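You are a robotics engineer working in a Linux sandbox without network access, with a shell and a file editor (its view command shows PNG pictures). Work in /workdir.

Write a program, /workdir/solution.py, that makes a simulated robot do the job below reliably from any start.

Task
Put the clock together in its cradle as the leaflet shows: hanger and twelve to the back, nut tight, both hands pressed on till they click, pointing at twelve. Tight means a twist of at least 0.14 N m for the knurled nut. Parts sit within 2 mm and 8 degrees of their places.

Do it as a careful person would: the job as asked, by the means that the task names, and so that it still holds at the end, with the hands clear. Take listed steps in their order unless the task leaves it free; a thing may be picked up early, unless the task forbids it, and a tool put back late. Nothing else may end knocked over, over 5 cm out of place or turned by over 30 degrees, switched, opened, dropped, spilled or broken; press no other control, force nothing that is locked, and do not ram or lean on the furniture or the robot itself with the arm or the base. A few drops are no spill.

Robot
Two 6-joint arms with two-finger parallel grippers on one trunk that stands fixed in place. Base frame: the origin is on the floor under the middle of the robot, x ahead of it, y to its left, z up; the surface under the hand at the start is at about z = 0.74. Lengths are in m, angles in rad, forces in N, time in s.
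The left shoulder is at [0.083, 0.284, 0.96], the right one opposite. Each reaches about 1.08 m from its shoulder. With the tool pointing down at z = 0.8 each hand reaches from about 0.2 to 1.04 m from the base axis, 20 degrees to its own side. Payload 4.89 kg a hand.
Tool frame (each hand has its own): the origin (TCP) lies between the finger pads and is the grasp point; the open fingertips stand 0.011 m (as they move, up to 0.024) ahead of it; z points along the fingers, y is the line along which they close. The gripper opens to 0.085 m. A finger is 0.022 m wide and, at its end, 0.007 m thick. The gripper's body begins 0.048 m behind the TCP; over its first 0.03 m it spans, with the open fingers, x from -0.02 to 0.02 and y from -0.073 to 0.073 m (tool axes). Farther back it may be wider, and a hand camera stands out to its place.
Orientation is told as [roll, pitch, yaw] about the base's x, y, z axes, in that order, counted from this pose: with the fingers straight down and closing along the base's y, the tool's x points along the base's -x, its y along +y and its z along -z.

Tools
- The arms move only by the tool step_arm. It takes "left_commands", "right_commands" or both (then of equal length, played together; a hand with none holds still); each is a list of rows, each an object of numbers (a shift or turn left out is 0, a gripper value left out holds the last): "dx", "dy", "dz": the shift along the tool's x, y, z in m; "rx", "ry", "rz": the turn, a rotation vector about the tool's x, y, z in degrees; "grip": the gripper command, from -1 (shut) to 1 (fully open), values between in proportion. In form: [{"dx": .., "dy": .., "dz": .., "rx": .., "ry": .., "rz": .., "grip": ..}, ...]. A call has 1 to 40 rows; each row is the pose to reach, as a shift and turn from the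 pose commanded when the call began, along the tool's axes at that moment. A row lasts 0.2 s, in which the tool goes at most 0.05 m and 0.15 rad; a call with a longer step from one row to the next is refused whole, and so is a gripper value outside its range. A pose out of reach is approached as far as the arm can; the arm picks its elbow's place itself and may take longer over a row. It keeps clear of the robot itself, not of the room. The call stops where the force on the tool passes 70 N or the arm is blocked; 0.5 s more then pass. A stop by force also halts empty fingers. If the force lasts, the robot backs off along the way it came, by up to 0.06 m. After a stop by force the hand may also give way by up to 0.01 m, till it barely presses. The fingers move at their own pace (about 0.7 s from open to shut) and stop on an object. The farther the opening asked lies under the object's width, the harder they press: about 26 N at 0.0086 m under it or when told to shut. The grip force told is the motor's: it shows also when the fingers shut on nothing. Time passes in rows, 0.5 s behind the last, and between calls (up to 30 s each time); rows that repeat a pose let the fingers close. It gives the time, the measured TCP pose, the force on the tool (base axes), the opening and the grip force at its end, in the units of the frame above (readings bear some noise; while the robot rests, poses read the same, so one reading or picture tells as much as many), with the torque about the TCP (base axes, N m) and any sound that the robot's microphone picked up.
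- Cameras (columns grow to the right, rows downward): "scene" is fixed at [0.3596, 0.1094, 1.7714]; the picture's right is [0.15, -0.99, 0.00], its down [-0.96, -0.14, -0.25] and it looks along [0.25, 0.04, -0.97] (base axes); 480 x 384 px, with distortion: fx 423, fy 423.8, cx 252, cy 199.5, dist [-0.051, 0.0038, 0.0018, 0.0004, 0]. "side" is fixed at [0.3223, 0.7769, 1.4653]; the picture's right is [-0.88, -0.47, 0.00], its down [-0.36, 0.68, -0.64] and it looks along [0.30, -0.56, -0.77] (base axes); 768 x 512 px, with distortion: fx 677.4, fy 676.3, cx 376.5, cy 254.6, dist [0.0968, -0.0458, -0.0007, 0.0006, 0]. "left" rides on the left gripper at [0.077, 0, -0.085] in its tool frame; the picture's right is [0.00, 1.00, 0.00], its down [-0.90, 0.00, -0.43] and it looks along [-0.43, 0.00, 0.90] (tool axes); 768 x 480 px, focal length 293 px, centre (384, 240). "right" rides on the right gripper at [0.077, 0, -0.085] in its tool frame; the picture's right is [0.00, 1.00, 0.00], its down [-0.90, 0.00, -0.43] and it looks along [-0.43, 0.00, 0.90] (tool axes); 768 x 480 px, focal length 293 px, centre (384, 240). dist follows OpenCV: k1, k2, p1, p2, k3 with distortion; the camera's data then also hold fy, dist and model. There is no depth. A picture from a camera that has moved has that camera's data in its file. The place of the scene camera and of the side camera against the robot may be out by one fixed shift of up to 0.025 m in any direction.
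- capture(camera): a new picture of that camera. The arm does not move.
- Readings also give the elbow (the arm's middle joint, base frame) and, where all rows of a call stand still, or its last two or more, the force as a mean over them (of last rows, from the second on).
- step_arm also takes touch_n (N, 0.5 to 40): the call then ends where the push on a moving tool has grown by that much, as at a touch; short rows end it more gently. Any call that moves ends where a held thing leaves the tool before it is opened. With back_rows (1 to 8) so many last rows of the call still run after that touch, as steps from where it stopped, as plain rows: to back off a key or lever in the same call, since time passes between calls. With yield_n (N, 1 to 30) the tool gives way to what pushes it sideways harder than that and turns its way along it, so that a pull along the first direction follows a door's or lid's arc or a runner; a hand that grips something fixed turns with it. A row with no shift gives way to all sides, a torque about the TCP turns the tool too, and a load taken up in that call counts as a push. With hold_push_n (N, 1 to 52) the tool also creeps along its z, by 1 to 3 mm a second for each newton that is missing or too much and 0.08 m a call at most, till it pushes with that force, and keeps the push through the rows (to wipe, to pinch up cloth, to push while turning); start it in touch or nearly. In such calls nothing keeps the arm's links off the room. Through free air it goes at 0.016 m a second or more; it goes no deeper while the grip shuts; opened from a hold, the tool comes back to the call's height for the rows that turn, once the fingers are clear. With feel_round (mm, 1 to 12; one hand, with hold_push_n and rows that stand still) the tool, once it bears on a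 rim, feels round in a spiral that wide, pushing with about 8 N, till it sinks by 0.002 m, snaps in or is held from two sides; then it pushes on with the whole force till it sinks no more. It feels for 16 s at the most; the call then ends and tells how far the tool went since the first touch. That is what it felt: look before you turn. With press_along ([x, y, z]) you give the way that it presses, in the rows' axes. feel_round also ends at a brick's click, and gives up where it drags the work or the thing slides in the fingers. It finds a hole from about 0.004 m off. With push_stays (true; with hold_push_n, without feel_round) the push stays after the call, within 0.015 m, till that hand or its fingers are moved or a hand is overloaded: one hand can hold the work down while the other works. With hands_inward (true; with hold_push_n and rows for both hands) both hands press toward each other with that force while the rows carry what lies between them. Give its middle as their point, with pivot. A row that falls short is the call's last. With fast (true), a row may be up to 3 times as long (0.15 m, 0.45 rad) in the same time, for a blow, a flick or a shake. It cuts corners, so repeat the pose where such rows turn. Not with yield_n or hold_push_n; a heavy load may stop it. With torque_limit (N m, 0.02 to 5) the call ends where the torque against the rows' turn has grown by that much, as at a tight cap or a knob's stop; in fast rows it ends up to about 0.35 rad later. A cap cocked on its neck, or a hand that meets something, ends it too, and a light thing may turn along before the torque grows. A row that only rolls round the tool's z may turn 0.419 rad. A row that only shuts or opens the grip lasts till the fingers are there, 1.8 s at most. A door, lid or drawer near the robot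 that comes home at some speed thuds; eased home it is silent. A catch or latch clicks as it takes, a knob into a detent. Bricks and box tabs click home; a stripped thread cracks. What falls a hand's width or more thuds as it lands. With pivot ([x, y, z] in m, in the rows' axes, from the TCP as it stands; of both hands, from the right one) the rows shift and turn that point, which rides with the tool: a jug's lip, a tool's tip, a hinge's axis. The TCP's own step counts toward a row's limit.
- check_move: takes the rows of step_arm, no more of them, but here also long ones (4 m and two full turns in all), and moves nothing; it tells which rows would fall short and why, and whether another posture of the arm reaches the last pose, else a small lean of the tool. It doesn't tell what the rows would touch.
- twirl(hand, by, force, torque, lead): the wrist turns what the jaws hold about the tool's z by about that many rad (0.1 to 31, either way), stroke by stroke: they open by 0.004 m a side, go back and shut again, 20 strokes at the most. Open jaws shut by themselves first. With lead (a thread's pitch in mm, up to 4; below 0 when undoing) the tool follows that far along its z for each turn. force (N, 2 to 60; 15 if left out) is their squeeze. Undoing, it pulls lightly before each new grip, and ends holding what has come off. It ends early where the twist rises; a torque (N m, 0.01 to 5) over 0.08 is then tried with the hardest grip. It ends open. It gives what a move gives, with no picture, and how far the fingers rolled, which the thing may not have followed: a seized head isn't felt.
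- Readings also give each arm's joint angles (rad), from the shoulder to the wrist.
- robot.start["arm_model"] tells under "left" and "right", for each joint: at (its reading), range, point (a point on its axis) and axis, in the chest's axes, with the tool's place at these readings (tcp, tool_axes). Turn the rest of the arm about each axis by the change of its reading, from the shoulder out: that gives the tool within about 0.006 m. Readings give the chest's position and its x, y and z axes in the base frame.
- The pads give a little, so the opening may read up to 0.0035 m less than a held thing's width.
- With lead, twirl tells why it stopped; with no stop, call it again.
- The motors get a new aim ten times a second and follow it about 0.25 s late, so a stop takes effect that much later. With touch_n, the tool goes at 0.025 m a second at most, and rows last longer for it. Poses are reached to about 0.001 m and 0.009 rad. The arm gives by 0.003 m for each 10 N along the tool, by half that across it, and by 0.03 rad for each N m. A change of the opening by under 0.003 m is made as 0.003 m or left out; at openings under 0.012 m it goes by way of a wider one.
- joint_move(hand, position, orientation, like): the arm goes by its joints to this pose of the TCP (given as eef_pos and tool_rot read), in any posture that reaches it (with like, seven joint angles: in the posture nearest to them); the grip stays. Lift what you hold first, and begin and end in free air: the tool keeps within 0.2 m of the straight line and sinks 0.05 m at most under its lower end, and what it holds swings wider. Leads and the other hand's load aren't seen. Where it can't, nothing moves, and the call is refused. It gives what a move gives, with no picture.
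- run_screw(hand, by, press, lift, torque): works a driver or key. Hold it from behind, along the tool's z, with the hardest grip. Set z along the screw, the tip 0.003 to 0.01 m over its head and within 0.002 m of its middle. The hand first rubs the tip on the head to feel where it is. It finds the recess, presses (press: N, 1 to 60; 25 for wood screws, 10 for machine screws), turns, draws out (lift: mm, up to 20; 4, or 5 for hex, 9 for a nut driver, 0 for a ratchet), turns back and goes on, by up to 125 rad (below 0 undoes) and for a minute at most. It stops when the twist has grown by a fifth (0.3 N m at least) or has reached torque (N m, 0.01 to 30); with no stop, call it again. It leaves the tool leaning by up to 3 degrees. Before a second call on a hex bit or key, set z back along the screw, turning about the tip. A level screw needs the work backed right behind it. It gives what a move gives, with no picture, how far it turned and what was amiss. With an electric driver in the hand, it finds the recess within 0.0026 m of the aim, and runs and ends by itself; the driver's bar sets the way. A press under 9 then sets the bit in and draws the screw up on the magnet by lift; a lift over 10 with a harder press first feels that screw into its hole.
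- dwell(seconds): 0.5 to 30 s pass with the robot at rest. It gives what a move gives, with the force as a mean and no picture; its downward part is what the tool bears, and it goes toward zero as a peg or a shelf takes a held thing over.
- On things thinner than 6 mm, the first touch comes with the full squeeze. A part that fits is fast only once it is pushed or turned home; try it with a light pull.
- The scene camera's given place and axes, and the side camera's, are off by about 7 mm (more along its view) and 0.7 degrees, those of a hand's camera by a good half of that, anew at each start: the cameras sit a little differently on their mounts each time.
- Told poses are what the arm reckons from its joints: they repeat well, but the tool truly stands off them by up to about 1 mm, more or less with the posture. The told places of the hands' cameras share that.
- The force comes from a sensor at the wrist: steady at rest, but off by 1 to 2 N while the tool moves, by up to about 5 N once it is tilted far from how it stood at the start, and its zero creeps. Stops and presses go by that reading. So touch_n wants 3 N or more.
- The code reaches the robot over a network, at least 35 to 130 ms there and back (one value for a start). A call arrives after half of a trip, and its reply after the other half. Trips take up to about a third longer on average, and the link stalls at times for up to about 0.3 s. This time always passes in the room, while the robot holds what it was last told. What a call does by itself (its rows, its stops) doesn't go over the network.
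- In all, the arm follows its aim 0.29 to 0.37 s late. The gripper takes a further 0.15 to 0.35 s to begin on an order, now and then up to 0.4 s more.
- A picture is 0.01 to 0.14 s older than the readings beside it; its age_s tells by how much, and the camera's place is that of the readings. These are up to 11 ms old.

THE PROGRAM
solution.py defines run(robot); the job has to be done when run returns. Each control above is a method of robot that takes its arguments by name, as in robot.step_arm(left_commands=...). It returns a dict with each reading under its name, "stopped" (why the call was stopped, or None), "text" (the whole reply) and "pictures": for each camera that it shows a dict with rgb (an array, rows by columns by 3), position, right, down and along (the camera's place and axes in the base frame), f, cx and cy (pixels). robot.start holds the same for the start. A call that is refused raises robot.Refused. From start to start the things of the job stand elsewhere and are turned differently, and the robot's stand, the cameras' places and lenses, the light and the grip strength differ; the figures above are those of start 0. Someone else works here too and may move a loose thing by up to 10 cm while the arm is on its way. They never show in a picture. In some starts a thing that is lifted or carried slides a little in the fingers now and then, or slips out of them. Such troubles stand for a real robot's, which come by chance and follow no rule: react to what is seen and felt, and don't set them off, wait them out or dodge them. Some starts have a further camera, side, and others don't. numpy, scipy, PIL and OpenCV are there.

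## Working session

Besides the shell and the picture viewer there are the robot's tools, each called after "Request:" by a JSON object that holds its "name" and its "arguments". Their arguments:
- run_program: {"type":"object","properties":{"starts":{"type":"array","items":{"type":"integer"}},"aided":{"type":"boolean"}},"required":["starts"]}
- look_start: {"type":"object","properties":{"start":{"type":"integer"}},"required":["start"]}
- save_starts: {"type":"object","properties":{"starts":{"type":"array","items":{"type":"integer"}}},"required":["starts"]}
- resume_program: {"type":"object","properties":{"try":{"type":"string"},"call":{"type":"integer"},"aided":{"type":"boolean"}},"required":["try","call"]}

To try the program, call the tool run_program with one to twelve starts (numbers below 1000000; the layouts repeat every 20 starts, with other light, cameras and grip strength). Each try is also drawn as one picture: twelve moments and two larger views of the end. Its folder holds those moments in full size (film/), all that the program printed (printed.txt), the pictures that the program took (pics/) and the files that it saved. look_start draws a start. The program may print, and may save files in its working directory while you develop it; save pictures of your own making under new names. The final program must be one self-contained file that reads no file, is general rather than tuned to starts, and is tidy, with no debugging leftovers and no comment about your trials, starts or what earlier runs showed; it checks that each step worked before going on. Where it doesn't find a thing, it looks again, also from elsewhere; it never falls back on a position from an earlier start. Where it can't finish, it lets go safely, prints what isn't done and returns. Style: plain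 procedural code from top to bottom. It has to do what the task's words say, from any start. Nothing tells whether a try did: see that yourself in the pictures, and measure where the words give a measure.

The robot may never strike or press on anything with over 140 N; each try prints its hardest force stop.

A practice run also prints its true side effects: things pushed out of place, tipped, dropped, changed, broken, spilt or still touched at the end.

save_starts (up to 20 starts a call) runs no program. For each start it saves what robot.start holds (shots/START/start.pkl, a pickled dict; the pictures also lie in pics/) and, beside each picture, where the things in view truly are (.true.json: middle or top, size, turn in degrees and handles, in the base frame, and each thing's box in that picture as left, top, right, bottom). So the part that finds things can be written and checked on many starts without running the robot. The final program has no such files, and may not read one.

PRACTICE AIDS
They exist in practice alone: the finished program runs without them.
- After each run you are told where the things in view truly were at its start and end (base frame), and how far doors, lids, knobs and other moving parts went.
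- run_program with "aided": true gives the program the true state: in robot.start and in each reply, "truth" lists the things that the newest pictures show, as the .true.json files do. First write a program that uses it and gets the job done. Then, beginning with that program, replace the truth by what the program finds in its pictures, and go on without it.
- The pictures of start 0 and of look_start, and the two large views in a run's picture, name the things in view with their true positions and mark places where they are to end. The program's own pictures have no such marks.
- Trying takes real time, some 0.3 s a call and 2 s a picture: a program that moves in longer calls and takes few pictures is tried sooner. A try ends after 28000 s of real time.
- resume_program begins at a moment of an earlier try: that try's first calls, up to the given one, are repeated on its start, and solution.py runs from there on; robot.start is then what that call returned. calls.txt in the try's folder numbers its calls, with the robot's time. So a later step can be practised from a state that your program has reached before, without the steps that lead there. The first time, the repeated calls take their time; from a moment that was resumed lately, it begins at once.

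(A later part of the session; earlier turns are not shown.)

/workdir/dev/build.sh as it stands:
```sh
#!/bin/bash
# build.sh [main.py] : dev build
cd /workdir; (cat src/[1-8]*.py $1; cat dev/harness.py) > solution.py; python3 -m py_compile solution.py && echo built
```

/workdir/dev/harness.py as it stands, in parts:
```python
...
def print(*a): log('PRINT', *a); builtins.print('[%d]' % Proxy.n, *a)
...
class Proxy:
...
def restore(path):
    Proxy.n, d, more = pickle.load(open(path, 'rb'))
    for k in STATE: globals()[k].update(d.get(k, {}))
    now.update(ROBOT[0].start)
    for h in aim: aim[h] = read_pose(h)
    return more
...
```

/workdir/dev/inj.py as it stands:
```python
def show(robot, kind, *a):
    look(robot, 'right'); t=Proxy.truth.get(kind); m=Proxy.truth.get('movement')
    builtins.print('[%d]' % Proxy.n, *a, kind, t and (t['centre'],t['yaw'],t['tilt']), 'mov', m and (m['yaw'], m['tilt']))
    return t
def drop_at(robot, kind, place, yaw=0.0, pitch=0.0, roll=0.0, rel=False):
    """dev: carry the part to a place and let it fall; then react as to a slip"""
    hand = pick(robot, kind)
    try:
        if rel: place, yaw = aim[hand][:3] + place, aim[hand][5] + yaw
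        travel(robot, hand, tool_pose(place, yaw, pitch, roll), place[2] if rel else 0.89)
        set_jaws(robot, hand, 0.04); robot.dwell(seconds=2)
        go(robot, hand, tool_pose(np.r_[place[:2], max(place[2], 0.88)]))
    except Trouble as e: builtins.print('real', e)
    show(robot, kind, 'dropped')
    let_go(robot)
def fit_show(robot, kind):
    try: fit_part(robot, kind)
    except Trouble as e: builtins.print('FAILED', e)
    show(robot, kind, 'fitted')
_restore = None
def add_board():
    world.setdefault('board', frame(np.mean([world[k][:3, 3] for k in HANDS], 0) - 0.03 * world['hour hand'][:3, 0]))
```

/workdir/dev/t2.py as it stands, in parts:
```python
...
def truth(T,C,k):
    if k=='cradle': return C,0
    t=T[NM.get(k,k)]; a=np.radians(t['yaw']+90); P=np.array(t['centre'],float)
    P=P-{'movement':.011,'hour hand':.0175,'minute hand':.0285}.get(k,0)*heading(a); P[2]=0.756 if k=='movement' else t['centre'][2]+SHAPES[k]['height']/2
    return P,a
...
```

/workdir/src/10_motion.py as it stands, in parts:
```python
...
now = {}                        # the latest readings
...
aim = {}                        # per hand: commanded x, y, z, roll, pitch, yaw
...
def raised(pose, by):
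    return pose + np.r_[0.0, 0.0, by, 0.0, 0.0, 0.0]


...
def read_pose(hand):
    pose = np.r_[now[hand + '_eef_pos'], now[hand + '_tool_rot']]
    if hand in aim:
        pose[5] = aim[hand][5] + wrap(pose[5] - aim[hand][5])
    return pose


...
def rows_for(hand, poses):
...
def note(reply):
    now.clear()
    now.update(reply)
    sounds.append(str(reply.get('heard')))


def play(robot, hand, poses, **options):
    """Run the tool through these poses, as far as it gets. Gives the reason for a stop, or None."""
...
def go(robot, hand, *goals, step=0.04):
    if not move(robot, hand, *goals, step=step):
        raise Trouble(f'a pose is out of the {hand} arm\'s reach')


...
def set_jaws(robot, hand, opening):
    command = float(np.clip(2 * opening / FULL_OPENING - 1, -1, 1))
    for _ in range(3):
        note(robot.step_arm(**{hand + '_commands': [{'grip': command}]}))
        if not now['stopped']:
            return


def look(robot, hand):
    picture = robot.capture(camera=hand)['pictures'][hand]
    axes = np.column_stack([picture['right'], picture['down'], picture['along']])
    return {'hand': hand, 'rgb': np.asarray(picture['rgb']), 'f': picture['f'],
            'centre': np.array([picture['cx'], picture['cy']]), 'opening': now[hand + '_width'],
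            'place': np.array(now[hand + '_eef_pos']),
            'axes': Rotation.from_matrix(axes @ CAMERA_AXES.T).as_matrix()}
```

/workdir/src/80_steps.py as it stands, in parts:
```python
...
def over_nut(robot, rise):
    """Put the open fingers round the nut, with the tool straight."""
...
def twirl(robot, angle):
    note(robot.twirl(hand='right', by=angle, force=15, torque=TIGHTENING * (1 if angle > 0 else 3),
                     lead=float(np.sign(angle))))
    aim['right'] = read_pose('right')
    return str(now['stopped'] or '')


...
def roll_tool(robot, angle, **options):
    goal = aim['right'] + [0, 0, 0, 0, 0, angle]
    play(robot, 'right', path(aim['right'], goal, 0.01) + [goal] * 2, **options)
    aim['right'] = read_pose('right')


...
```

```bash
cd /workdir && cat src/60_handle.py
```

```text
BUSH_TOP, PIN_TOP = 0.017, 0.030                # above the movement's top face, like the seats
SEATS = {'rubber washer': 0.002, 'dial': 0.008, 'brass washer': 0.0096, 'nut': 0.0166,
         'hour hand': 0.0237, 'minute hand': 0.0305}
STAND_OFF = {'nut': 0.0055, 'hour hand': 0.0013, 'minute hand': 0.0013}     # above the seat, till fastened
GRIPS = {'movement': (0.008, -0.003), 'rubber washer': (0.026, 0.007), 'brass washer': (0.021, 0.0065),
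         'nut': (0.021, 0.006), 'hour hand': (0.0144, 0.006), 'minute hand': (0.0144, 0.0056),
         'dial': (0.006, 0.0), 'fallen movement': (0.056, 0.004)}   # width, and fingertips' depth under the top
HUB_FLATS = 0.25                # the hands' hubs have facets: square to the blade, the fingers would meet two corners
LEAN = 1.05                     # of the tool over a washer that lies flat: only the fingers' corners hold it
CORNER = np.array([-0.0115, 0.0, TIP - 0.0009])
TALL = {'cradle': 0.05, 'rest': 0.05, 'dial': 0.09}     # radii; a brush against the dial's rim tips the clock
GRIPPER = np.array([(x, y * np.interp(z, [-0.06, -0.03, -0.005, 0.02], [0.075, 0.068, 0.055, 0.03]), z)
                    for z in np.linspace(-0.06, 0.02, 9) for x in (-0.02, 0.02) for y in np.linspace(-1, 1, 7)]
                   + [(x, y, -0.065) for x in (0.06, 0.1) for y in (-0.025, 0.025)]
                   + [0.045 * heading(a * np.pi / 4) - back * UP for a in range(8) for back in (0.1, 0.15, 0.2, 0.25)])


def seat_of(kind):
    if kind == 'movement':
        return world['cradle'] @ frame(0.0145 * UP)
    yaw = yaw_of(world['movement'])
    if kind in HANDS:
        yaw += wrap(yaw_of(world['dial']) - yaw) / 2
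    return frame(world['movement'][:3, 3] + SEATS[kind] * UP, turn([0, 0, yaw]))


def tool_frame(hand):
    return frame(np.array(now[hand + '_eef_pos']), tool_axes(read_pose(hand)))


def pose_of(tool, near_yaw):
    roll, pitch, yaw = Rotation.from_matrix(tool[:3, :3] @ TOOL_DOWN).as_euler('xyz')
    return tool_pose(tool[:3, 3], near_yaw + wrap(yaw - near_yaw), pitch, roll)


def lean_of(axis):
    """The shortest turn that takes the upright to this axis."""
    return Rotation.align_vectors([axis], [UP])[0].as_matrix()


def loaded(hand):
    """Whether the fingers press on something."""
    return now[hand + '_width'] > 0.0008 and now[hand + '_grip_force'] > 0.5


def holding(hand, kind):
    width = GRIPS[kind][0]
    return loaded(hand) and 0.7 * width < now[hand + '_width'] < width + 0.0025


def leaning(hand):
    return aim[hand][4] > 0.8


def shut_on(robot, hand, kind):
    """Grip a part. A hard squeeze would shoot rubber, or what the fingers' corners hold, out of them."""
    width = GRIPS[kind][0]
    if kind != 'rubber washer' and not leaning(hand):
        set_jaws(robot, hand, 0.0)
        return holding(hand, kind)
    for squeeze in np.arange(0.0017 if kind == 'rubber washer' else 0.0009, 0.0035, 0.0004):
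        set_jaws(robot, hand, width + 0.003)
        set_jaws(robot, hand, width - squeeze)
        log('squeeze', squeeze * 1000, now[hand + '_width'] * 1000, now[hand + '_grip_force'])
        if now[hand + '_grip_force'] > 1.2:
            return holding(hand, kind) and now[hand + '_grip_force'] < 12
    return False


def grip_pose(kind, yaw, lean, gap):
    """The tool's pose with the fingers' lowest point this far above the part's top face, or its handle."""
    top = placed(world[kind], SHAPES[kind].get('handle', np.zeros(3)))
    axis = UP if lean or tilt_of(world[kind]) > 1 else world[kind][:3, 2]
    axes = lean_of(axis) @ turn([0, lean, yaw]) @ TOOL_DOWN
    return pose_of(frame(top + gap * axis - axes @ (CORNER if lean else TIP * UP), axes), yaw)


def clearance(hand, pose, sideways=False):
    """The least gap between the gripper and the tall things on the table. Come in sideways, it fits under the dial."""
    points = pose[:3] + GRIPPER @ tool_axes(pose).T
    gaps = []
    for name in TALL.keys() & world.keys():
        out = points - world[name][:3, 3]
        radius = np.where(sideways & (out[:, 2] < -0.012), TALL['rest'], TALL[name])
        gaps.append((np.linalg.norm(out[:, :2], axis=1) - radius)[out[:, 2] < 0.015])
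    if abs(pose[4]) > 0.5:
        behind, aside, above = (points - world['cradle'][:3, 3]).T
        gaps.append(np.maximum(0.16 + 0.7 * above - behind, np.abs(aside) - 0.3))       # the leaflet
        gaps.append([0.87 - bearing(hand, backed(pose, WRIST))[1]])
    return np.concatenate(gaps).min(initial=0.02)


def grip_choices(hand, kind):
    """The tool's yaws for taking a part, its lean, and how deep the fingers go under the top face."""
    part, height = world[kind], SHAPES[kind]['height']
    depth = min(GRIPS[kind][1], height - 0.002) if part[2, 3] > 0.79 else GRIPS[kind][1]
    if kind in HANDS:
        return yaw_of(part) + np.array([0, 0, np.pi, np.pi]) + HUB_FLATS * np.array([1, -1, 1, -1]), 0.0, depth
    if tilt_of(part) > 0.15:
        return np.arctan2(part[1, 2], part[0, 2]) + np.array([0, np.pi]), 0.0, depth
    if kind in WASHERS and abs(part[2, 3] - ON_POSTS) > 0.004:
        return bearing(hand, part[:3, 3])[0] + np.linspace(-2.2, -0.4, 10), LEAN, height + 0.0015
    return np.radians(np.arange(0, 360, 5)), 0.0, depth


def plan_grip(hand, kind, tried):
    """The grip with the most room and the least strain on the wrist, or None if the gripper does not fit in."""
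    part = world[kind]
    yaws, lean, depth = grip_choices(hand, kind)
    ahead, onward = (bearing(hand, pose[:3, 3])[0] for pose in (part, world['cradle']))
    spin = 0.0 if SHAPES[kind].get('round') or tilt_of(part) > 1 else yaw_of(world['cradle']) - yaw_of(part)
    others = [pose[:2, 3] for name, pose in world.items() if name not in (kind, 'board', *TALL)]
    plans = []
    for yaw in ahead + wrap(yaws - ahead):
        gap = clearance(hand, grip_pose(kind, yaw, lean, -depth)) if part[2, 3] < 0.79 else 0.02
        spots = [part[:3, 3] + side * 0.022 * heading(yaw + np.pi / 2) for side in (-1, 1)]
        spots += [part[:3, 3] + back * heading(yaw) for back in (0.04, 0.07) if lean]
        room = min([np.linalg.norm(spot[:2] - other) - 0.025 for spot in spots for other in others] + [0.01])
        strain = abs(yaw - ahead + 1.75) if lean else max(abs(yaw - ahead), abs(wrap(yaw + spin - onward)))
        stale = sum(np.cos(yaw - bad) ** 4 for bad in tried)
        if gap > 0.003 and strain < 2.9:
            plans.append((gap + room - 0.002 * strain - 0.05 * max(0.0, strain - 2.1) - 0.03 * stale, yaw))
    return (max(plans)[1], lean, depth) if plans else None


def room_at(hand, kind, place):
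    """How far a place on the table is from all that could be in the gripper's way, and from the arm's limits."""
    berths = {'board': 0.15, **{name: radius + 0.08 for name, radius in TALL.items()}}
    gaps = [np.linalg.norm(place[:2] - pose[:2, 3]) - berths.get(name, 0.05)
            for name, pose in world.items() if name != kind]
    leaflet = np.linalg.norm(place[:2] - world['cradle'][:2, 3] - [0.24, 0.0]) - 0.25
    return min(*gaps, leaflet, place[0] - 0.36, place[1] + 0.56, 0.86 - bearing(hand, place)[1])


def free_spot(hand, kind):
    """A place on open table, and the heading across the arm's way there."""
    spots = [np.array([x, y, 0.74]) for x in np.arange(0.42, 0.75, 0.03) for y in np.arange(-0.5, 0.5, 0.03)]
    spot = max(spots, key=lambda place: room_at(hand, kind, place))
    return spot, bearing(hand, spot)[0] - np.pi / 2


def drag_clear(robot, hand, kind):
    """Draw a part toward open table with the fingertips, reaching in at a slant that keeps the forearm high."""
    place = world[kind][:3, 3]
    way = max(map(heading, np.arange(16) * np.pi / 8), key=lambda out: room_at(hand, kind, place + 0.04 * out))
    stroke = np.r_[0.05 * way, 0.0, 0.0, 0.0]
    above = 0.025 if kind == 'fallen movement' else 0.01
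    plans = []
    for lean, swings in ((LEAN, np.arange(-2.2, 1.7, 0.2)), (0.7, np.arange(-2.6, 2.7, 0.2))):
        for swing in swings:
            over = grip_pose(kind, bearing(hand, place)[0] + swing, lean, above)
            back = np.r_[0.06 * heading(over[5]), 0.0, 0.0, 0.0]
            gap = min(min(clearance(hand, pose, True), clearance(hand, pose + back)) for pose in (over, over + stroke))
            plans.append((gap - 0.003 * abs(swing + 1.75), gap, over, back))
    _, gap, over, back = max(plans, key=lambda plan: plan[0])
    log('drag', way, np.degrees(over[3:]), gap)
    if place[2] > 0.79 or gap < -0.03:
        raise Trouble(f'the {kind} lies where the fingers cannot get at it')
    set_jaws(robot, hand, 0.011 if kind == 'movement' else 0.0)
    travel(robot, hand, over + back)
    go(robot, hand, over, step=0.01)
    approach(robot, hand, raised(over, -0.014))
    pressed = raised(aim[hand], -0.003)
    play(robot, hand, [pressed] + path(pressed, pressed + stroke, 0.005))
    move(robot, hand, raised(aim[hand], 0.015), raised(aim[hand], 0.015) + back)
    world[kind] = frame(place + 0.04 * way)


def support_of(view, kind, pose):
    """The share of a part's edges that a view shows at this pose."""
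    shape = SHAPES[kind]
    return fit([view], shape['edges'], shape.get('posts', []), pose, [0.0005] * 3 + [0.005] * 3, reaches=(2, 1.5))[1]


def take(robot, hand, kind, views, plan, margin=0.013):
    """Bring the open fingers down round a part that these views show, and lift it. Gives whether that worked."""
    yaw, lean, depth = plan
    set_jaws(robot, hand, GRIPS[kind][0] + margin)
    travel(robot, hand, grip_pose(kind, yaw, lean, 0.11))
    if approach(robot, hand, grip_pose(kind, yaw, lean, 0.04 if kind.endswith('movement') else 0.015), step=0.01):
        return False
    views.append(look(robot, hand))
    pose = refine(views, kind, world[kind])[0]
    log('low look', pose, support_of(views[-1], kind, pose), 'yaw', np.degrees(yaw), 'lean', lean)
    keep(kind, views[-1], pose)
    if support_of(views[-1], kind, pose) < 0.35:
        return False
    world[kind] = pose
    goal = grip_pose(kind, yaw, lean, -depth)
    approach(robot, hand, goal)
    view = look(robot, hand)
    log('at depth', (read_pose(hand) - goal) * 1000, support_of(view, kind, pose))
    keep(kind, view, pose)
    short = read_pose(hand)[2] - goal[2]
    if short > max(0.0025, depth - SHAPES[kind]['height'] + 0.001) or support_of(view, kind, pose) < 0.25:
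        return False
    if not shut_on(robot, hand, kind):
        set_jaws(robot, hand, GRIPS[kind][0] + margin)
        return False
    carried[hand] = kind, np.linalg.inv(tool_frame(hand)) @ pose
    go(robot, hand, raised(aim[hand], 0.025), step=0.01)
    return True


def release(robot, hand):
    kind, _ = carried.pop(hand)
    set_jaws(robot, hand, GRIPS[kind][0] + 0.013)
    move(robot, hand, backed(aim[hand], 0.045), step=0.015)


def put_down(robot, hand):
    """Lay the held part at the pose that is noted for it."""
    kind, held = carried[hand]
    near_yaw = aim[hand][5] if kind == 'dial' else bearing(hand, world[kind][:3, 3])[0]
    goal = pose_of(world[kind] @ np.linalg.inv(held), near_yaw)
    travel(robot, hand, raised(goal, 0.045), 0.88)
    approach(robot, hand, raised(goal, -0.002))
    release(robot, hand)


def turn_over(robot, hand, kind):
    """Lay a clock hand on open table, stand it on its tip to just past the upright, and let it lie down."""
    spot, yaw = free_spot(hand, kind)
    world[kind] = frame(spot + 0.006 * UP, turn([0, 0, yaw + np.pi]))
    put_down(robot, hand)
    views = locate(robot, kind)
    yaw += wrap(yaw_of(world[kind]) + np.pi - yaw)
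    if take(robot, hand, kind, views, (yaw, LEAN, 0.006)):
        swing = [(LEAN, 0.1), (-0.8, 0.1), (-0.8, SHAPES[kind]['length'] - 0.003)]
        go(robot, hand, *(grip_pose(kind, yaw, lean, gap) for lean, gap in swing), step=0.02)
        release(robot, hand)
        world[kind] = frame(spot + 0.006 * UP - 0.07 * heading(yaw))


def tip_over(robot, hand, kind):
    """Leave the held part on open table, tipped from its face onto its side, or so that it falls onto its back."""
    part = world[kind]
    spot, yaw = free_spot(hand, kind)
    tilt = 0.8 if tilt_of(part) < 1.9 else np.pi / 2
    axes = turn([0, tilt - tilt_of(part), yaw]) @ turn([0, 0, -np.arctan2(part[1, 2], part[0, 2])]) @ part[:3, :3]
    world[kind] = frame(spot + (GRIPS[kind][0] / 2 + 0.001) * UP, axes)
    put_down(robot, hand)


def pick(robot, kind):
    """Take a part from above, if need be after dragging it clear or turning it over. Gives the hand that holds it."""
    tried = []
    for _ in range(9):
        views = locate(robot, kind)
        hand = views[0]['hand']
        if kind == 'movement' and world[kind][2, 3] < 0.79:
            locate(robot, 'cradle', hand)
        plan = plan_grip(hand, kind, tried)
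        if plan is None or len(tried) == 2:
            drag_clear(robot, hand, kind)
            tried.clear()
        elif not take(robot, hand, kind, views, plan, 0.006 if tried else 0.013):
            tried.append(plan[0])
            move(robot, hand, backed(aim[hand], 0.06))
        elif upside_down(views, kind, world[kind]):
            turn_over(robot, hand, kind)
        elif tilt_of(world[kind]) > 1:
            tip_over(robot, hand, kind)
            if kind == 'fallen movement' and tilt_of(world[kind]) < 1:
                kind, world['movement'] = 'movement', world.pop(kind)
        else:
            return hand
    raise Trouble(f'the {kind} could not be gripped')


def seen_in_hand(view, kind, start, across, along):
    """Fit a held part to the view, searching so far across the fingers and along them."""
    shape = SHAPES[kind]
    edges, posts = shape['edges'] + shape.get('hanger', []), shape.get('posts', [])
    tilts = [0.05, 0.05, 1e-5] if kind in WASHERS else [0.01, 0.03, 1e-5 if kind == 'nut' else 0.1]
    pose = snap([view], edges, posts, start, across, along, across / 8)
    return fit([view], edges, posts, pose, [0.002, 0.001, 0.004 if along else 0.0003] + tilts, view['axes'])


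def check_grip(robot, hand):
    """Look how the held part sits in the fingers. One that has slid has to be put down and taken anew."""
    kind, held = carried[hand]
    if not holding(hand, kind):
        raise Trouble(f'the {kind} has slipped out')
    view = look(robot, hand)
    tool = frame(view['place'], view['axes'])
    expected = tool @ held
    starts = [expected @ frame(np.zeros(3), spin) for spin in leanings(range(-30, 31, 5) if kind in HANDS else [0])]
    near = max((seen_in_hand(view, kind, start, 0.003, 0.0) for start in starts),
               key=lambda found: found[1] * len(drawn_edges(view, SHAPES[kind]['edges'], [], found[0])[0]))
    far = seen_in_hand(view, kind, near[0], 0.008, 0.01)
    pose, support = max(near, far, key=lambda found: found[1])
    slide = np.linalg.norm(np.cross(pose[:3, 3] - expected[:3, 3], unit(expected[:3, 3] - camera(view)[0])))
    log('in hand', kind, (np.linalg.inv(tool) @ near[0])[:3, 3] * 1000, 'was', held[:3, 3] * 1000, near[0], 'support', near[1], far[1], 'slide', slide * 1000)
    keep(kind + ' in hand', view, near[0])
    if support < 0.4:
        raise Trouble(f'the {kind} is not seen in the fingers')
    carried[hand] = kind, np.linalg.inv(tool) @ (pose if slide > 0.0018 else near[0])
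    if slide > 0.0018:
        raise Trouble(f'the {kind} has slid in the fingers')


def pose_to_seat(hand):
    """The tool's pose that puts the held part on its seat. A slight tilt in the fingers is taken for none."""
    kind, held = carried[hand]
    seat = seat_of(kind) @ frame(np.zeros(3), turn([0, 0, -1.9 if leaning(hand) else 0.0]))
    axes = TOOL_DOWN @ held[:3, :3]
    lean = lean_of(axes[:, 2])
    spin = np.eye(3) if SHAPES[kind].get('round') else lean.T @ axes
    axes = TOOL_DOWN @ (lean if axes[2, 2] < np.cos(0.07) else np.eye(3)) @ spin
    return pose_of(seat @ np.linalg.inv(frame(held[:3, 3], axes)), bearing(hand, seat[:3, 3])[0])


def bring_near(robot, hand, kind):
    """Carry a part from the right toward the cradle low over the table, keeping in front of the leaflet."""
    x, y = world['cradle'][:2, 3] - [0.02, 0.19]
    if aim[hand][1] < y:
        height = max(aim[hand][2], 0.83 if kind == 'movement' else 0.8)
        travel(robot, hand, np.r_[min(x, aim[hand][0]), y, height, aim[hand][3:]], height)
        check_grip(robot, hand)


def set_down(robot, hand, kind):
    """Lower the held part into the cradle or down the shaft: a washer to the bush, others till they need fastening."""
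    height = SHAPES[kind]['height']
    hover = 0.04 if kind == 'movement' else PIN_TOP - SEATS[kind] + height + 0.012
    stop = BUSH_TOP - SEATS[kind] + height + 0.001 if kind in WASHERS else STAND_OFF.get(kind, 0.0)
    slack = 0.0026 if SHAPES[kind].get('round') else 0.0015
    for _ in range(3):
        check_grip(robot, hand)
        bring_near(robot, hand, kind)
        over = raised(pose_to_seat(hand), hover)
        travel(robot, hand, over, over[2])
        check_grip(robot, hand)
        seated = pose_to_seat(hand)
        go(robot, hand, raised(seated, hover - 0.007), step=0.01)
        approach(robot, hand, raised(seated, stop - (0.0 if kind in WASHERS else 0.002)))
        log('lowered', (read_pose(hand) - raised(seated, stop)) * 1000)
        for aid in ({'yield_n': 1.0}, {'feel_round': 2.5}):
            if kind not in WASHERS and holding(hand, kind) and read_pose(hand)[2] > seated[2] + stop + slack:
                push(robot, hand, 7.0, **aid)
                log('pushed', aid, (read_pose(hand) - raised(seated, stop)) * 1000)
        if holding(hand, kind) and read_pose(hand)[2] < seated[2] + stop + slack:
            return
        go(robot, hand, raised(aim[hand], seated[2] + hover - aim[hand][2]), step=0.01)
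    raise Trouble(f'the {kind} does not go down to its seat')
```

```bash
cd /workdir && cat dev/harness.py dev/final.py dev/sub.py; cat runs/060_start35/printed.txt | cut -c1-400 | head -30; grep -n -i "twirl" runs/042_start35/calls.txt runs/042_start35/trace.txt | cut -c1-400
```

```text
# ---- development harness
import pickle, time as _time, os, builtins
np.set_printoptions(precision=1, suppress=True, linewidth=220)
KEPT = []; ROBOT = []; LOG = open('log.txt', 'w'); T0 = _time.time()
NAMES = {'clock movement': 'movement', 'poured clock face': 'dial', 'knurled nut': 'nut'}
def _fmt(a):
    if isinstance(a, np.ndarray) and a.shape == (4, 4):
        return '%s yaw %.1f tilt %.1f' % (a[:3, 3] * 1000, np.degrees(yaw_of(a)), np.degrees(tilt_of(a)))
    if isinstance(a, (float, np.floating)): return '%.3f' % a
    return str(a)
def log(*a): builtins.print('[%d]' % Proxy.n, *map(_fmt, a), file=LOG, flush=True)
def print(*a): log('PRINT', *a); builtins.print('[%d]' % Proxy.n, *a)
def keep(name, view, pose=None):
    KEPT.append((Proxy.n, name, {k: v for k, v in view.items() if k in ('hand', 'rgb', 'f', 'centre', 'opening', 'place', 'axes', 'truth')}, pose))
    t = view.get('truth', {}).get(name.replace(' in hand', ''))
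    if t and pose is not None:
        log('      truth', name, np.array(t['centre']) * 1000, 'yaw', (t['yaw'] + 270) % 360 - 180, 'tilt', t['tilt'], 'z', t['foot_top_z'])
class Proxy:
    n = 0; truth = {}
    def __init__(s, r): s.r = r; s.start = r.start; s.Refused = r.Refused; s.f = open('trace.txt', 'w')
    def __getattr__(s, name):
        def call(**k):
            try: o = getattr(s.r, name)(**k)
            except s.r.Refused as e:
                log('REFUSED', name, str(e)[:300]); raise
            Proxy.n += 1
            if name == 'capture':
                t = o.get('truth') or []
                if isinstance(t, dict): t = t.get('things', [])
                Proxy.truth = {NAMES.get(x['name'], x['name']): x for x in t}
            if name not in ('capture', 'check_move'):
                h = k.get('hand') or ('left' if 'left_commands' in k else 'right')
                line = '%d %s %s t%.0f p%s r%s F%s w%.1f g%.0f %s' % (Proxy.n, name, h[0], o['time'], np.array(o[h + '_eef_pos']) * 1000, np.degrees(o[h + '_tool_rot']), np.array(o[h + '_wrist_force']), o[h + '_width'] * 1000, o[h + '_grip_force'], {a: b for a, b in k.items() if 'commands' not in a and a not in ('hand', 'like')} or '')
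                extra = [l for l in o['text'].split('\n') if not l.startswith(('left', 'right', 'time', 'chest', 'truth')) and 'joints allow' not in l]
                s.f.write(line + ' | ' + ' '.join(extra) + '\n'); s.f.flush()
                if (o['stopped'] and 'as much as was asked' not in o['text']) or 'heard' in o['text'] or 'feel_round' in k or VERBOSE: log('   ', line, '|', ' '.join(extra)[:400])
            return o
        return call
VERBOSE = False
STATE = ('aim', 'mount', 'balance', 'world', 'now', 'carried')
def checkpoint(name, **more):
    d = {k: {a: b for a, b in globals()[k].items() if a not in ('pictures', 'truth')} for k in STATE}
    pickle.dump((Proxy.n, d, more), open('cp_%s.pkl' % name.replace(' ', '_'), 'wb')); log('==== checkpoint', name, 'robot t', now.get('time'), 'real', _time.time() - T0)
def restore(path):
    Proxy.n, d, more = pickle.load(open(path, 'rb'))
    for k in STATE: globals()[k].update(d.get(k, {}))
    now.update(ROBOT[0].start)
    for h in aim: aim[h] = read_pose(h)
    return more
if 'main' not in globals(): main = run
def run(robot):
    ROBOT.append(robot)
    try: main(Proxy(robot))
    finally:
        log('end, real', _time.time() - T0)
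        pickle.dump((KEPT, mount, balance), open('kept.pkl', 'wb'))
_look = look
def look(robot, hand):
    v = _look(robot, hand); v['truth'] = Proxy.truth; keep('view', v); return v
import glob,re,ast
s=open('/workdir/src/00_head.txt').read()+''.join(open(f).read() for f in sorted(glob.glob('/workdir/src/[1-8]*.py')))
s=''.join(l for l in s.splitlines(True) if not re.match(r'\s*(log|keep|checkpoint)\(',l))
ast.parse(s); open('/workdir/solution.py','w').write(s)
print('final', len(s.splitlines()),'lines; long:',[(i+1,len(l)) for i,l in enumerate(s.splitlines()) if len(l)>120])
# unused locals / names
t=ast.parse(s); loads={n.id for n in ast.walk(t) if isinstance(n,ast.Name) and isinstance(n.ctx,ast.Load)}
for n in t.body:
    if isinstance(n,ast.FunctionDef):
        if n.name not in loads and n.name!='run': print('unused def',n.name)
        L={m.id for m in ast.walk(n) if isinstance(m,ast.Name) and isinstance(m.ctx,ast.Load)}
        S={m.id for m in ast.walk(n) if isinstance(m,ast.Name) and isinstance(m.ctx,ast.Store)}|{a.arg for a in n.args.args}
        if S-L-{'_'}: print('unused in',n.name,S-L-{'_'})
    if isinstance(n,ast.Assign):
        for m in ast.walk(n):
            if isinstance(m,ast.Name) and isinstance(m.ctx,ast.Store) and m.id.isupper() and m.id not in loads: print('unused const',m.id)
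def sub(p,a,b):
    p='/workdir/src/'+p; s=open(p).read(); assert a in s,(p,a); open(p,'w').write(s.replace(a,b,1))
def cut(p,a,b,new):
    """replace from a up to (not including) b"""
    p='/workdir/src/'+p; s=open(p).read(); i=s.index(a); j=s.index(b,i+1) if b else len(s); open(p,'w').write(s[:i]+new+s[j:])
[257] before dial ([0.685, 0.12, 0.823], -89.0, 0) mov (-89.0, 0)
undo 1.5:-0.040 3.0:-0.060 4.5:-0.090 6.0:-0.080 7.4:-0.070 8.9:-0.080 10.4:-0.050 11.8:-0.090 13.2:-0.060 15.0:-0.060 16.4:-0.040 17.9:-0.040 19.3:-0.060 20.8:-0.050 22.3:-0.050 23.8:-0.020
[294] loosened dial ([0.685, 0.12, 0.823], -84.0, 0) mov (-88.0, 0)
[308] turned amiss dial ([0.685, 0.121, 0.823], -73.0, 0) mov (-88.0, 0)
[331] The nut did not sit right.
[341] With the nut: a pose is out of the right arm's reach.
[351] With the nut: a pose is out of the right arm's reach.
[361] With the nut: a pose is out of the right arm's reach.
[371] With the nut: a pose is out of the right arm's reach.
[381] With the nut: a pose is out of the right arm's reach.
[391] With the nut: a pose is out of the right arm's reach.
[401] With the nut: a pose is out of the right arm's reach.
FAILED the nut could not be fitted
[402] fitted nut ([0.685, 0.12, 0.831], -137.0, 0) mov (-88.0, 0)
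[403] end dial ([0.685, 0.121, 0.823], -73.0, 0) mov (-88.0, 0)
runs/042_start35/calls.txt:236:236 429.1 s twirl
runs/042_start35/calls.txt:238:238 459.3 s twirl
runs/042_start35/calls.txt:240:240 490.4 s twirl
runs/042_start35/calls.txt:242:242 521.8 s twirl
runs/042_start35/calls.txt:244:244 552.1 s twirl
runs/042_start35/calls.txt:246:246 582.0 s twirl
runs/042_start35/calls.txt:248:248 596.5 s twirl
runs/042_start35/trace.txt:152:236 twirl r t429 p[685.5 120.7 854.3] r[-0.4  0.1 -0.1] F[-0.1 -0.1 -0.1] w31.5 g0 {'by': 6.283185307179586, 'force': 15, 'torque': 0.2, 'lead': 1.0} | fingers rolled: 6.283 strokes: 4
runs/042_start35/trace.txt:154:238 twirl r t459 p[684.6 119.7 852.4] r[ 0.3 -0.2  0.2] F[-0.3  0.  -0.3] w31.5 g0 {'by': 6.283185307179586, 'force': 15, 'torque': 0.2, 'lead': 1.0} | fingers rolled: 6.283 strokes: 4
runs/042_start35/trace.txt:156:240 twirl r t490 p[684.9 120.  852.9] r[-0.1 -0.2 -0.4] F[-0.1 -0.2  0.1] w31.8 g0 {'by': 6.283185307179586, 'force': 15, 'torque': 0.2, 'lead': 1.0} | fingers rolled: 6.283 strokes: 4
runs/042_start35/trace.txt:158:242 twirl r t522 p[685.1 119.8 852.1] r[ 0.2 -0.6 -0.4] F[-0.2 -0.2 -0.3] w31.8 g0 {'by': 6.283185307179586, 'force': 15, 'torque': 0.2, 'lead': 1.0} | fingers rolled: 6.283 strokes: 4
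runs/042_start35/trace.txt:160:244 twirl r t552 p[685.  119.8 852.8] r[0.3 0.1 0. ] F[ 0.1  0.2 -0.6] w31.8 g0 {'by': 6.283185307179586, 'force': 15, 'torque': 0.2, 'lead': 1.0} | fingers rolled: 6.283 strokes: 4
runs/042_start35/trace.txt:162:246 twirl r t582 p[685.6 119.9 852.8] r[0.5 0.4 0.2] F[-0.1  0.1 -0.3] w31.5 g0 {'by': 6.283185307179586, 'force': 15, 'torque': 0.2, 'lead': 1.0} | fingers rolled: 6.283 strokes: 4
runs/042_start35/trace.txt:164:248 twirl r t596 p[685.4 120.1 853.6] r[ -0.3   0.  -28.2] F[ 0.   0.  -0.3] w31.5 g0 {'by': 6.283185307179586, 'force': 15, 'torque': 0.2, 'lead': 1.0} | fingers rolled: 0.175 strokes: 2 stopped: the twist at the wrist rose to the torque asked for
```

```bash
cd /workdir && cat > dev/r3.py <<'E'
def main(robot):
    restore('/workdir/runs/042_start35/cp_hour_hand.pkl')
    look(robot, 'right'); builtins.print(Proxy.truth.get('nut'))
    over_nut(robot, 0.0); set_jaws(robot, 'right', 0.0); note(robot.dwell(seconds=1)); m0 = now['right_moment'][2]
    builtins.print(now['text'][:900])
    for i in range(40):
        roll_tool(robot, -np.radians(2)); aim['right'][5] = -np.radians(2 * (i + 1))
        heard = now.get('heard'); stop = now['stopped']
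        note(robot.dwell(seconds=0.6)); m = now['right_moment'][2] - m0
        look(robot, 'right'); T = Proxy.truth
        builtins.print('%.1f: M %.3f nut %s dial %s mov %s' % (np.degrees(now['right_tool_rot'][2]), m, *[T.get(k, {}).get('yaw') for k in ('nut', 'dial', 'movement')]), heard or '', stop or '')
        if heard and 'crack' in str(heard): break
E
dev/build.sh "dev/inj.py dev/r3.py"
```

```text
built
```

Request:
{"name": "resume_program", "arguments": {"try": "042_start35", "call": 256, "aided": true}}

```text
start 35: the program ran to its end; ended at 720 s after 126 calls; force stops 0; side effects: ck nut is still touched; picture: runs/061_start35/film.png
truly, at the start (base frame, m): clock movement middle [0.743, 0.03, 0.763], turned -95.0 degrees; rubber washer middle [0.557, -0.087, 0.756], turned -101.0 degrees; poured clock face middle [0.606, 0.312, 0.818], turned -41.0 degrees; brass washer middle [0.547, -0.141, 0.756], turned -101.0 degrees; knurled nut middle [0.622, -0.355, 0.744], turned 87.0 degrees; hour hand middle [0.659, -0.133, 0.758], turned -101.0 degrees; minute hand middle [0.658, -0.194, 0.758], turned -101.0 degrees; dial rest middle [0.606, 0.312, 0.777], turned -69.0 degrees; clock parts board middle [0.613, -0.154, 0.747], turned -101.0 degrees
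truly, at the end (base frame, m): clock movement middle [0.696, 0.119, 0.825], turned -93.0 degrees; poured clock face middle [0.685, 0.12, 0.823], turned -99.0 degrees; brass washer middle [0.685, 0.12, 0.827], turned -149.0 degrees; knurled nut middle [0.685, 0.12, 0.831], turned 29.0 degrees; hour hand middle [0.659, -0.133, 0.758], turned -101.0 degrees; minute hand middle [0.658, -0.194, 0.758], turned -101.0 degrees; dial rest middle [0.606, 0.312, 0.777], turned -69.0 degrees; leaflet middle [0.922, 0.004, 0.873], turned -91.0 degrees; clock parts board middle [0.613, -0.154, 0.747], turned -101.0 degrees
0.1, 0.88]
left_moment: [0.05, -0.05, 0.0]
left_width: 0.0851
left_grip_force: 0.0
left_joint angles: [-0.942, -0.211, 0.0, 1.969, 1.754, 1.569, -0.939]
left_elbow: [0.013, 0.3441, 1.376]
right_eef_pos: [0.6849, 0.1196, 0.8546]
right_tool_rot: [-0.007, -0.003, 0.0]
right_wrist_force: [0.2, 0.3, 0.2]
right_mean force: [0.4, 0.21, 0.12]
right_moment: [-0.03, -0.06, 0.03]
right_width: 0.0203
right_grip_force: 29.5
right_joint angles: [0.552, 0.932, 0.0, 0.941, 1.871, 1.578, 0.552]
right_elbow: [0.3469, -0.2351, 1.2129]
chest position: [0.0, 0.0001, 0.9601]
chest axes: [[1.0, 0.0, 0.0], [0.0, 1.0, 0.0], [0.0, 0.0, 1.0]]
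-1.7: M -0.010 nut 48.0 dial -91.0 mov -91.0  
-3.9: M 0.030 nut 46.0 dial -93.0 mov -93.0  
-5.8: M 0.050 nut 44.0 dial -93.0 mov -93.0  
-7.7: M 0.080 nut 42.0 dial -94.0 mov -93.0  
-9.6: M 0.060 nut 41.0 dial -94.0 mov -93.0  
-11.8: M 0.080 nut 40.0 dial -95.0 mov -93.0  
-13.7: M 0.070 nut 40.0 dial -95.0 mov -93.0  
-15.6: M 0.080 nut 39.0 dial -95.0 mov -93.0  
-17.8: M 0.070 nut 39.0 dial -95.0 mov -93.0  
-19.7: M 0.040 nut 38.0 dial -95.0 mov -93.0  
-21.6: M 0.040 nut 38.0 dial -96.0 mov -93.0  
-23.9: M 0.050 nut 38.0 dial -96.0 mov -93.0  
-25.9: M 0.040 nut 37.0 dial -96.0 mov -93.0  
-27.8: M 0.060 nut 37.0 dial -96.0 mov -93.0  
-29.7: M 0.060 nut 37.0 dial -96.0 mov -93.0  
-31.8: M 0.040 nut 37.0 dial -96.0 mov -93.0  
-33.8: M 0.040 nut 37.0 dial -96.0 mov -93.0  
-35.6: M 0.070 nut 37.0 dial -96.0 mov -93.0  
-37.6: M 0.050 nut 37.0 dial -96.0 mov -93.0  
-39.7: M 0.070 nut 36.0 dial -96.0 mov -93.0  
-41.6: M 0.060 nut 36.0 dial -97.0 mov -93.0  
-43.7: M 0.090 nut 35.0 dial -97.0 mov -93.0  
-45.8: M 0.080 nut 34.0 dial -97.0 mov -93.0  
-47.6: M 0.100 nut 34.0 dial -98.0 mov -93.0  
-49.8: M 0.090 nut 33.0 dial -98.0 mov -93.0  
-51.7: M 0.090 nut 33.0 dial -98.0 mov -93.0  
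-53.7: M 0.100 nut 32.0 dial -98.0 mov -93.0  
-55.6: M 0.080 nut 32.0 dial -98.0 mov -93.0  
-57.8: M 0.080 nut 31.0 dial -99.0 mov -93.0  
-59.7: M 0.090 nut 31.0 dial -99.0 mov -93.0  
-61.6: M 0.090 nut 31.0 dial -99.0 mov -93.0  
-63.8: M 0.070 nut 31.0 dial -99.0 mov -93.0  
-65.6: M 0.070 nut 31.0 dial -99.0 mov -93.0  
-67.6: M 0.040 nut 31.0 dial -99.0 mov -93.0  
-69.8: M 0.040 nut 31.0 dial -99.0 mov -93.0  
-71.8: M 0.080 nut 31.0 dial -99.0 mov -93.0  
-73.9: M 0.080 nut 31.0 dial -99.0 mov -93.0  
-75.7: M 0.080 nut 30.0 dial -99.0 mov -93.0  
-77.6: M 0.080 nut 30.0 dial -99.0 mov -93.0  
-79.6: M 0.080 nut 29.0 dial -99.0 mov -93.0
```

```bash
cd /workdir && head -c 700 runs/061_start35/printed.txt; echo; rm -rf runs/061_start35/pics; cat > dev/r3.py <<'E'
def yaws(robot, *a):
    t = now['text']; heard = now.get('heard'); stop = now['stopped']; y = np.degrees(now['right_tool_rot'][2]); m = now['right_moment'][2]
    look(robot, 'right'); T = Proxy.truth
    builtins.print(*a, 'tool %.1f M %.2f nut %s dial %s mov %s' % (y, m, *[T.get(k, {}).get('yaw') for k in ('nut', 'dial', 'movement')]), heard or '', stop or '', [l for l in t.split('\n') if 'rolled' in l])
    return 'crack' in str(heard)
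def main(robot):
    global TIGHTENING
    restore('/workdir/runs/042_start35/cp_hour_hand.pkl')
    over_nut(robot, 0.0); yaws(robot, 'begin')
    for lim in (0.1, 0.14, 0.17, 0.2):
        over_nut(robot, 0.0); set_jaws(robot, 'right', 0.0); note(robot.dwell(seconds=0.6))
        goal = aim['right'] + [0, 0, 0, 0, 0, -0.6]
        play(robot, 'right', list(np.linspace(aim['right'], goal, 11)[1:]), torque_limit=lim); aim['right'] = read_pose('right')
        yaws(robot, 'limit', lim)
        set_jaws(robot, 'right', 0.032); yaws(robot, '   opened')
    for TIGHTENING in (0.2, 0.25, 0.3, 0.35, 0.4, 0.5, 0.6, 0.8):
        over_nut(robot, 0.0); twirl(robot, 1.5)
        if yaws(robot, 'twirl', TIGHTENING): break
    go(robot, 'right', raised(aim['right'], 0.04))
E
dev/build.sh "dev/inj.py dev/r3.py"
```

```text
{'name': 'knurled nut', 'centre': [0.685, 0.12, 0.831], 'size': [0.021, 0.021, 0.007], 'yaw': 50.0, 'tilt': 0, 'foot_top_z': [0.827, 0.835]}
time: 615.9
left_eef_pos: [0.4007, 0.6606, 1.0603]
left_tool_rot: [-0.004, 0.002, 0.003]
left_wrist_force: [-0.4, -0.3, 0.6]
left_mean force: [-0.46, -0.1, 0.88]
left_moment: [0.05, -0.05, 0.0]
left_width: 0.0851
left_grip_force: 0.0
left_joint angles: [-0.942, -0.211, 0.0, 1.969, 1.754, 1.569, -0.939]
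left_elbow: [0.013, 0.3441, 1.376]
right_eef_pos: [0.6849, 0.1196, 0.8546]
right_tool_rot: [-0.007, -0.003, 0.0]
right_wrist_force: [0.2, 0.3, 0.2]
right_mean force: [0.4, 0.21, 0.12]
right_moment: [-0.03, -0.06, 0.03]
right_width: 0.0203
right_grip_force
built
```

Request:
{"name": "resume_program", "arguments": {"try": "042_start35", "call": 256, "aided": true}}

```text
start 35: the program ran to its end; ended at 741 s after 57 calls; force stops 0; side effects: none; picture: runs/062_start35/film.png
truly, at the start (base frame, m): clock movement middle [0.743, 0.03, 0.763], turned -95.0 degrees; rubber washer middle [0.557, -0.087, 0.756], turned -101.0 degrees; poured clock face middle [0.606, 0.312, 0.818], turned -41.0 degrees; brass washer middle [0.547, -0.141, 0.756], turned -101.0 degrees; knurled nut middle [0.622, -0.355, 0.744], turned 87.0 degrees; hour hand middle [0.659, -0.133, 0.758], turned -101.0 degrees; minute hand middle [0.658, -0.194, 0.758], turned -101.0 degrees; dial rest middle [0.606, 0.312, 0.777], turned -69.0 degrees; clock parts board middle [0.613, -0.154, 0.747], turned -101.0 degrees
truly, at the end (base frame, m): clock movement middle [0.696, 0.119, 0.825], turned -92.0 degrees; poured clock face middle [0.685, 0.12, 0.823], turned -97.0 degrees; brass washer middle [0.685, 0.12, 0.827], turned -146.0 degrees; knurled nut middle [0.685, 0.12, 0.831], turned 32.0 degrees; hour hand middle [0.659, -0.133, 0.758], turned -101.0 degrees; minute hand middle [0.658, -0.194, 0.758], turned -101.0 degrees; dial rest middle [0.606, 0.312, 0.777], turned -69.0 degrees; leaflet middle [0.922, 0.004, 0.873], turned -91.0 degrees; clock parts board middle [0.613, -0.154, 0.747], turned -101.0 degrees
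begin tool 0.1 M 0.01 nut 50.0 dial -89.0 mov -89.0   []
limit 0.1 tool -4.2 M 0.00 nut 45.0 dial -91.0 mov -91.0  stopped in row 3 (right hand): the torque grew by the amount asked; the commanded pose is now the measured one []
   opened tool -4.2 M 0.01 nut 45.0 dial -91.0 mov -91.0   []
limit 0.14 tool -2.7 M 0.00 nut 46.0 dial -91.0 mov -90.0  stopped in row 3 (right hand): the torque grew by the amount asked; the commanded pose is now the measured one []
   opened tool -2.7 M 0.02 nut 46.0 dial -91.0 mov -90.0   []
limit 0.17 tool -4.1 M 0.00 nut 45.0 dial -90.0 mov -90.0  stopped in row 3 (right hand): the torque grew by the amount asked; the commanded pose is now the measured one []
   opened tool -4.1 M 0.02 nut 45.0 dial -90.0 mov -90.0   []
limit 0.2 tool -4.4 M 0.03 nut 45.0 dial -90.0 mov -89.0  stopped in row 3 (right hand): the torque grew by the amount asked; the commanded pose is now the measured one []
   opened tool -4.4 M 0.04 nut 45.0 dial -90.0 mov -89.0   []
twirl 0.2 tool -12.4 M 0.01 nut 44.0 dial -90.0 mov -89.0  the twist at the wrist rose to the torque asked for ['fingers rolled: 0.122']
twirl 0.25 tool -38.9 M 0.00 nut 43.0 dial -91.0 mov -89.0  the twist at the wrist rose to the torque asked for ['fingers rolled: 0.489']
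twirl 0.3 tool -85.7 M 0.02 nut 38.0 dial -95.0 mov -92.0   ['fingers rolled: 1.501']
twirl 0.35 tool -86.0 M 0.00 nut 36.0 dial -95.0 mov -92.0   ['fingers rolled: 1.501']
twirl 0.4 tool -85.9 M 0.02 nut 35.0 dial -96.0 mov -92.0   ['fingers rolled: 1.501']
twirl 0.5 tool -86.0 M 0.01 nut 34.0 dial -96.0 mov -92.0   ['fingers rolled: 1.501']
twirl 0.6 tool -85.9 M 0.03 nut 33.0 dial -97.0 mov -92.0   ['fingers rolled: 1.501']
twirl 0.8 tool -85.7 M 0.00 nut 32.0 dial -97.0 mov -92.0   ['fingers rolled: 1.501']
```

```bash
cd /workdir && rm -rf runs/062_start35/pics; cat > dev/r3.py <<'E'
def yaws(robot, *a):
    t = now['text']; heard = now.get('heard'); stop = now['stopped']; y = np.degrees(now['right_tool_rot'][2]); m = now['right_moment'][2]
    look(robot, 'right'); T = Proxy.truth; n, d, mv = [T.get(k, {}).get('yaw') for k in ('nut', 'dial', 'movement')]
    builtins.print(*a, 'tool %.1f M %.2f nut-mov %s dial %s mov %s' % (y, m, (n - mv) % 360, d, mv), heard or '', (stop or '')[:18])
def spin(robot, angle, rows, lim=None):
    over_nut(robot, 0.0); set_jaws(robot, 'right', 0.0); note(robot.dwell(seconds=0.6))
    goal = aim['right'] + [0, 0, 0, 0, 0, angle]; P = list(np.linspace(aim['right'], goal, rows + 1)[1:])
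    note(robot.step_arm(right_commands=rows_for('right', P), **({'torque_limit': lim} if lim else {}))); aim['right'] = read_pose('right')
    yaws(robot, 'spin %.0f limit %s' % (np.degrees(angle), lim)); set_jaws(robot, 'right', 0.032)
def main(robot):
    restore('/workdir/runs/042_start35/cp_hour_hand.pkl')
    over_nut(robot, 0.0); yaws(robot, 'begin')
    spin(robot, 0.7, 40, 0.14)
    spin(robot, 0.7, 40, 0.18)
    spin(robot, 0.7, 20)
    for lim in (0.04, 0.06, 0.08, 0.1, 0.12, 0.14, 0.14, 0.16, 0.18, 0.2, 0.22):
        spin(robot, -0.7, 40, lim)
    go(robot, 'right', raised(aim['right'], 0.04))
E
dev/build.sh "dev/inj.py dev/r3.py"
```

```text
built
```

Request:
{"name": "resume_program", "arguments": {"try": "042_start35", "call": 256, "aided": true}}

```text
start 35: the program ran to its end; ended at 728 s after 89 calls; force stops 0; side effects: none; picture: runs/063_start35/film.png
truly, at the start (base frame, m): clock movement middle [0.743, 0.03, 0.763], turned -95.0 degrees; rubber washer middle [0.557, -0.087, 0.756], turned -101.0 degrees; poured clock face middle [0.606, 0.312, 0.818], turned -41.0 degrees; brass washer middle [0.547, -0.141, 0.756], turned -101.0 degrees; knurled nut middle [0.622, -0.355, 0.744], turned 87.0 degrees; hour hand middle [0.659, -0.133, 0.758], turned -101.0 degrees; minute hand middle [0.658, -0.194, 0.758], turned -101.0 degrees; dial rest middle [0.606, 0.312, 0.777], turned -69.0 degrees; clock parts board middle [0.613, -0.154, 0.747], turned -101.0 degrees
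truly, at the end (base frame, m): clock movement middle [0.696, 0.119, 0.825], turned -92.0 degrees; poured clock face middle [0.685, 0.12, 0.823], turned -95.0 degrees; brass washer middle [0.685, 0.12, 0.827], turned -142.0 degrees; knurled nut middle [0.685, 0.12, 0.831], turned 50.0 degrees; hour hand middle [0.659, -0.133, 0.758], turned -101.0 degrees; minute hand middle [0.658, -0.194, 0.758], turned -101.0 degrees; dial rest middle [0.606, 0.312, 0.777], turned -69.0 degrees; leaflet middle [0.922, 0.004, 0.873], turned -91.0 degrees; clock parts board middle [0.613, -0.154, 0.747], turned -101.0 degrees
begin tool -0.2 M 0.02 nut-mov 139.0 dial -89.0 mov -89.0  
spin 40 limit 0.14 tool 5.5 M 0.01 nut-mov 140.0 dial -88.0 mov -88.0  stopped in row 7 (
spin 40 limit 0.18 tool 8.0 M 0.01 nut-mov 141.0 dial -87.0 mov -88.0  stopped in row 9 (
spin 40 limit None tool 39.9 M 0.00 nut-mov 171.0 dial -86.0 mov -87.0  
spin -40 limit 0.04 tool -1.0 M -0.01 nut-mov 171.0 dial -87.0 mov -89.0  stopped in row 3 (
spin -40 limit 0.06 tool -7.5 M 0.01 nut-mov 167.0 dial -91.0 mov -92.0  stopped in row 9 (
spin -40 limit 0.08 tool -1.5 M 0.00 nut-mov 165.0 dial -91.0 mov -92.0  stopped in row 3 (
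spin -40 limit 0.1 tool -2.9 M 0.01 nut-mov 163.0 dial -91.0 mov -92.0  stopped in row 4 (
spin -40 limit 0.12 tool -4.7 M 0.00 nut-mov 160.0 dial -92.0 mov -92.0  stopped in row 6 (
spin -40 limit 0.14 tool -9.7 M 0.00 nut-mov 156.0 dial -93.0 mov -92.0  stopped in row 11 
spin -40 limit 0.14 tool -13.7 M 0.02 nut-mov 152.0 dial -94.0 mov -92.0  stopped in row 15 
spin -40 limit 0.16 tool -2.4 M 0.01 nut-mov 149.0 dial -94.0 mov -92.0  stopped in row 4 (
spin -40 limit 0.18 tool -3.5 M -0.01 nut-mov 146.0 dial -95.0 mov -92.0  stopped in row 5 (
spin -40 limit 0.2 tool -1.3 M -0.01 nut-mov 145.0 dial -95.0 mov -92.0  stopped in row 3 (
spin -40 limit 0.22 tool -2.4 M -0.01 nut-mov 142.0 dial -95.0 mov -92.0  stopped in row 4 (
```

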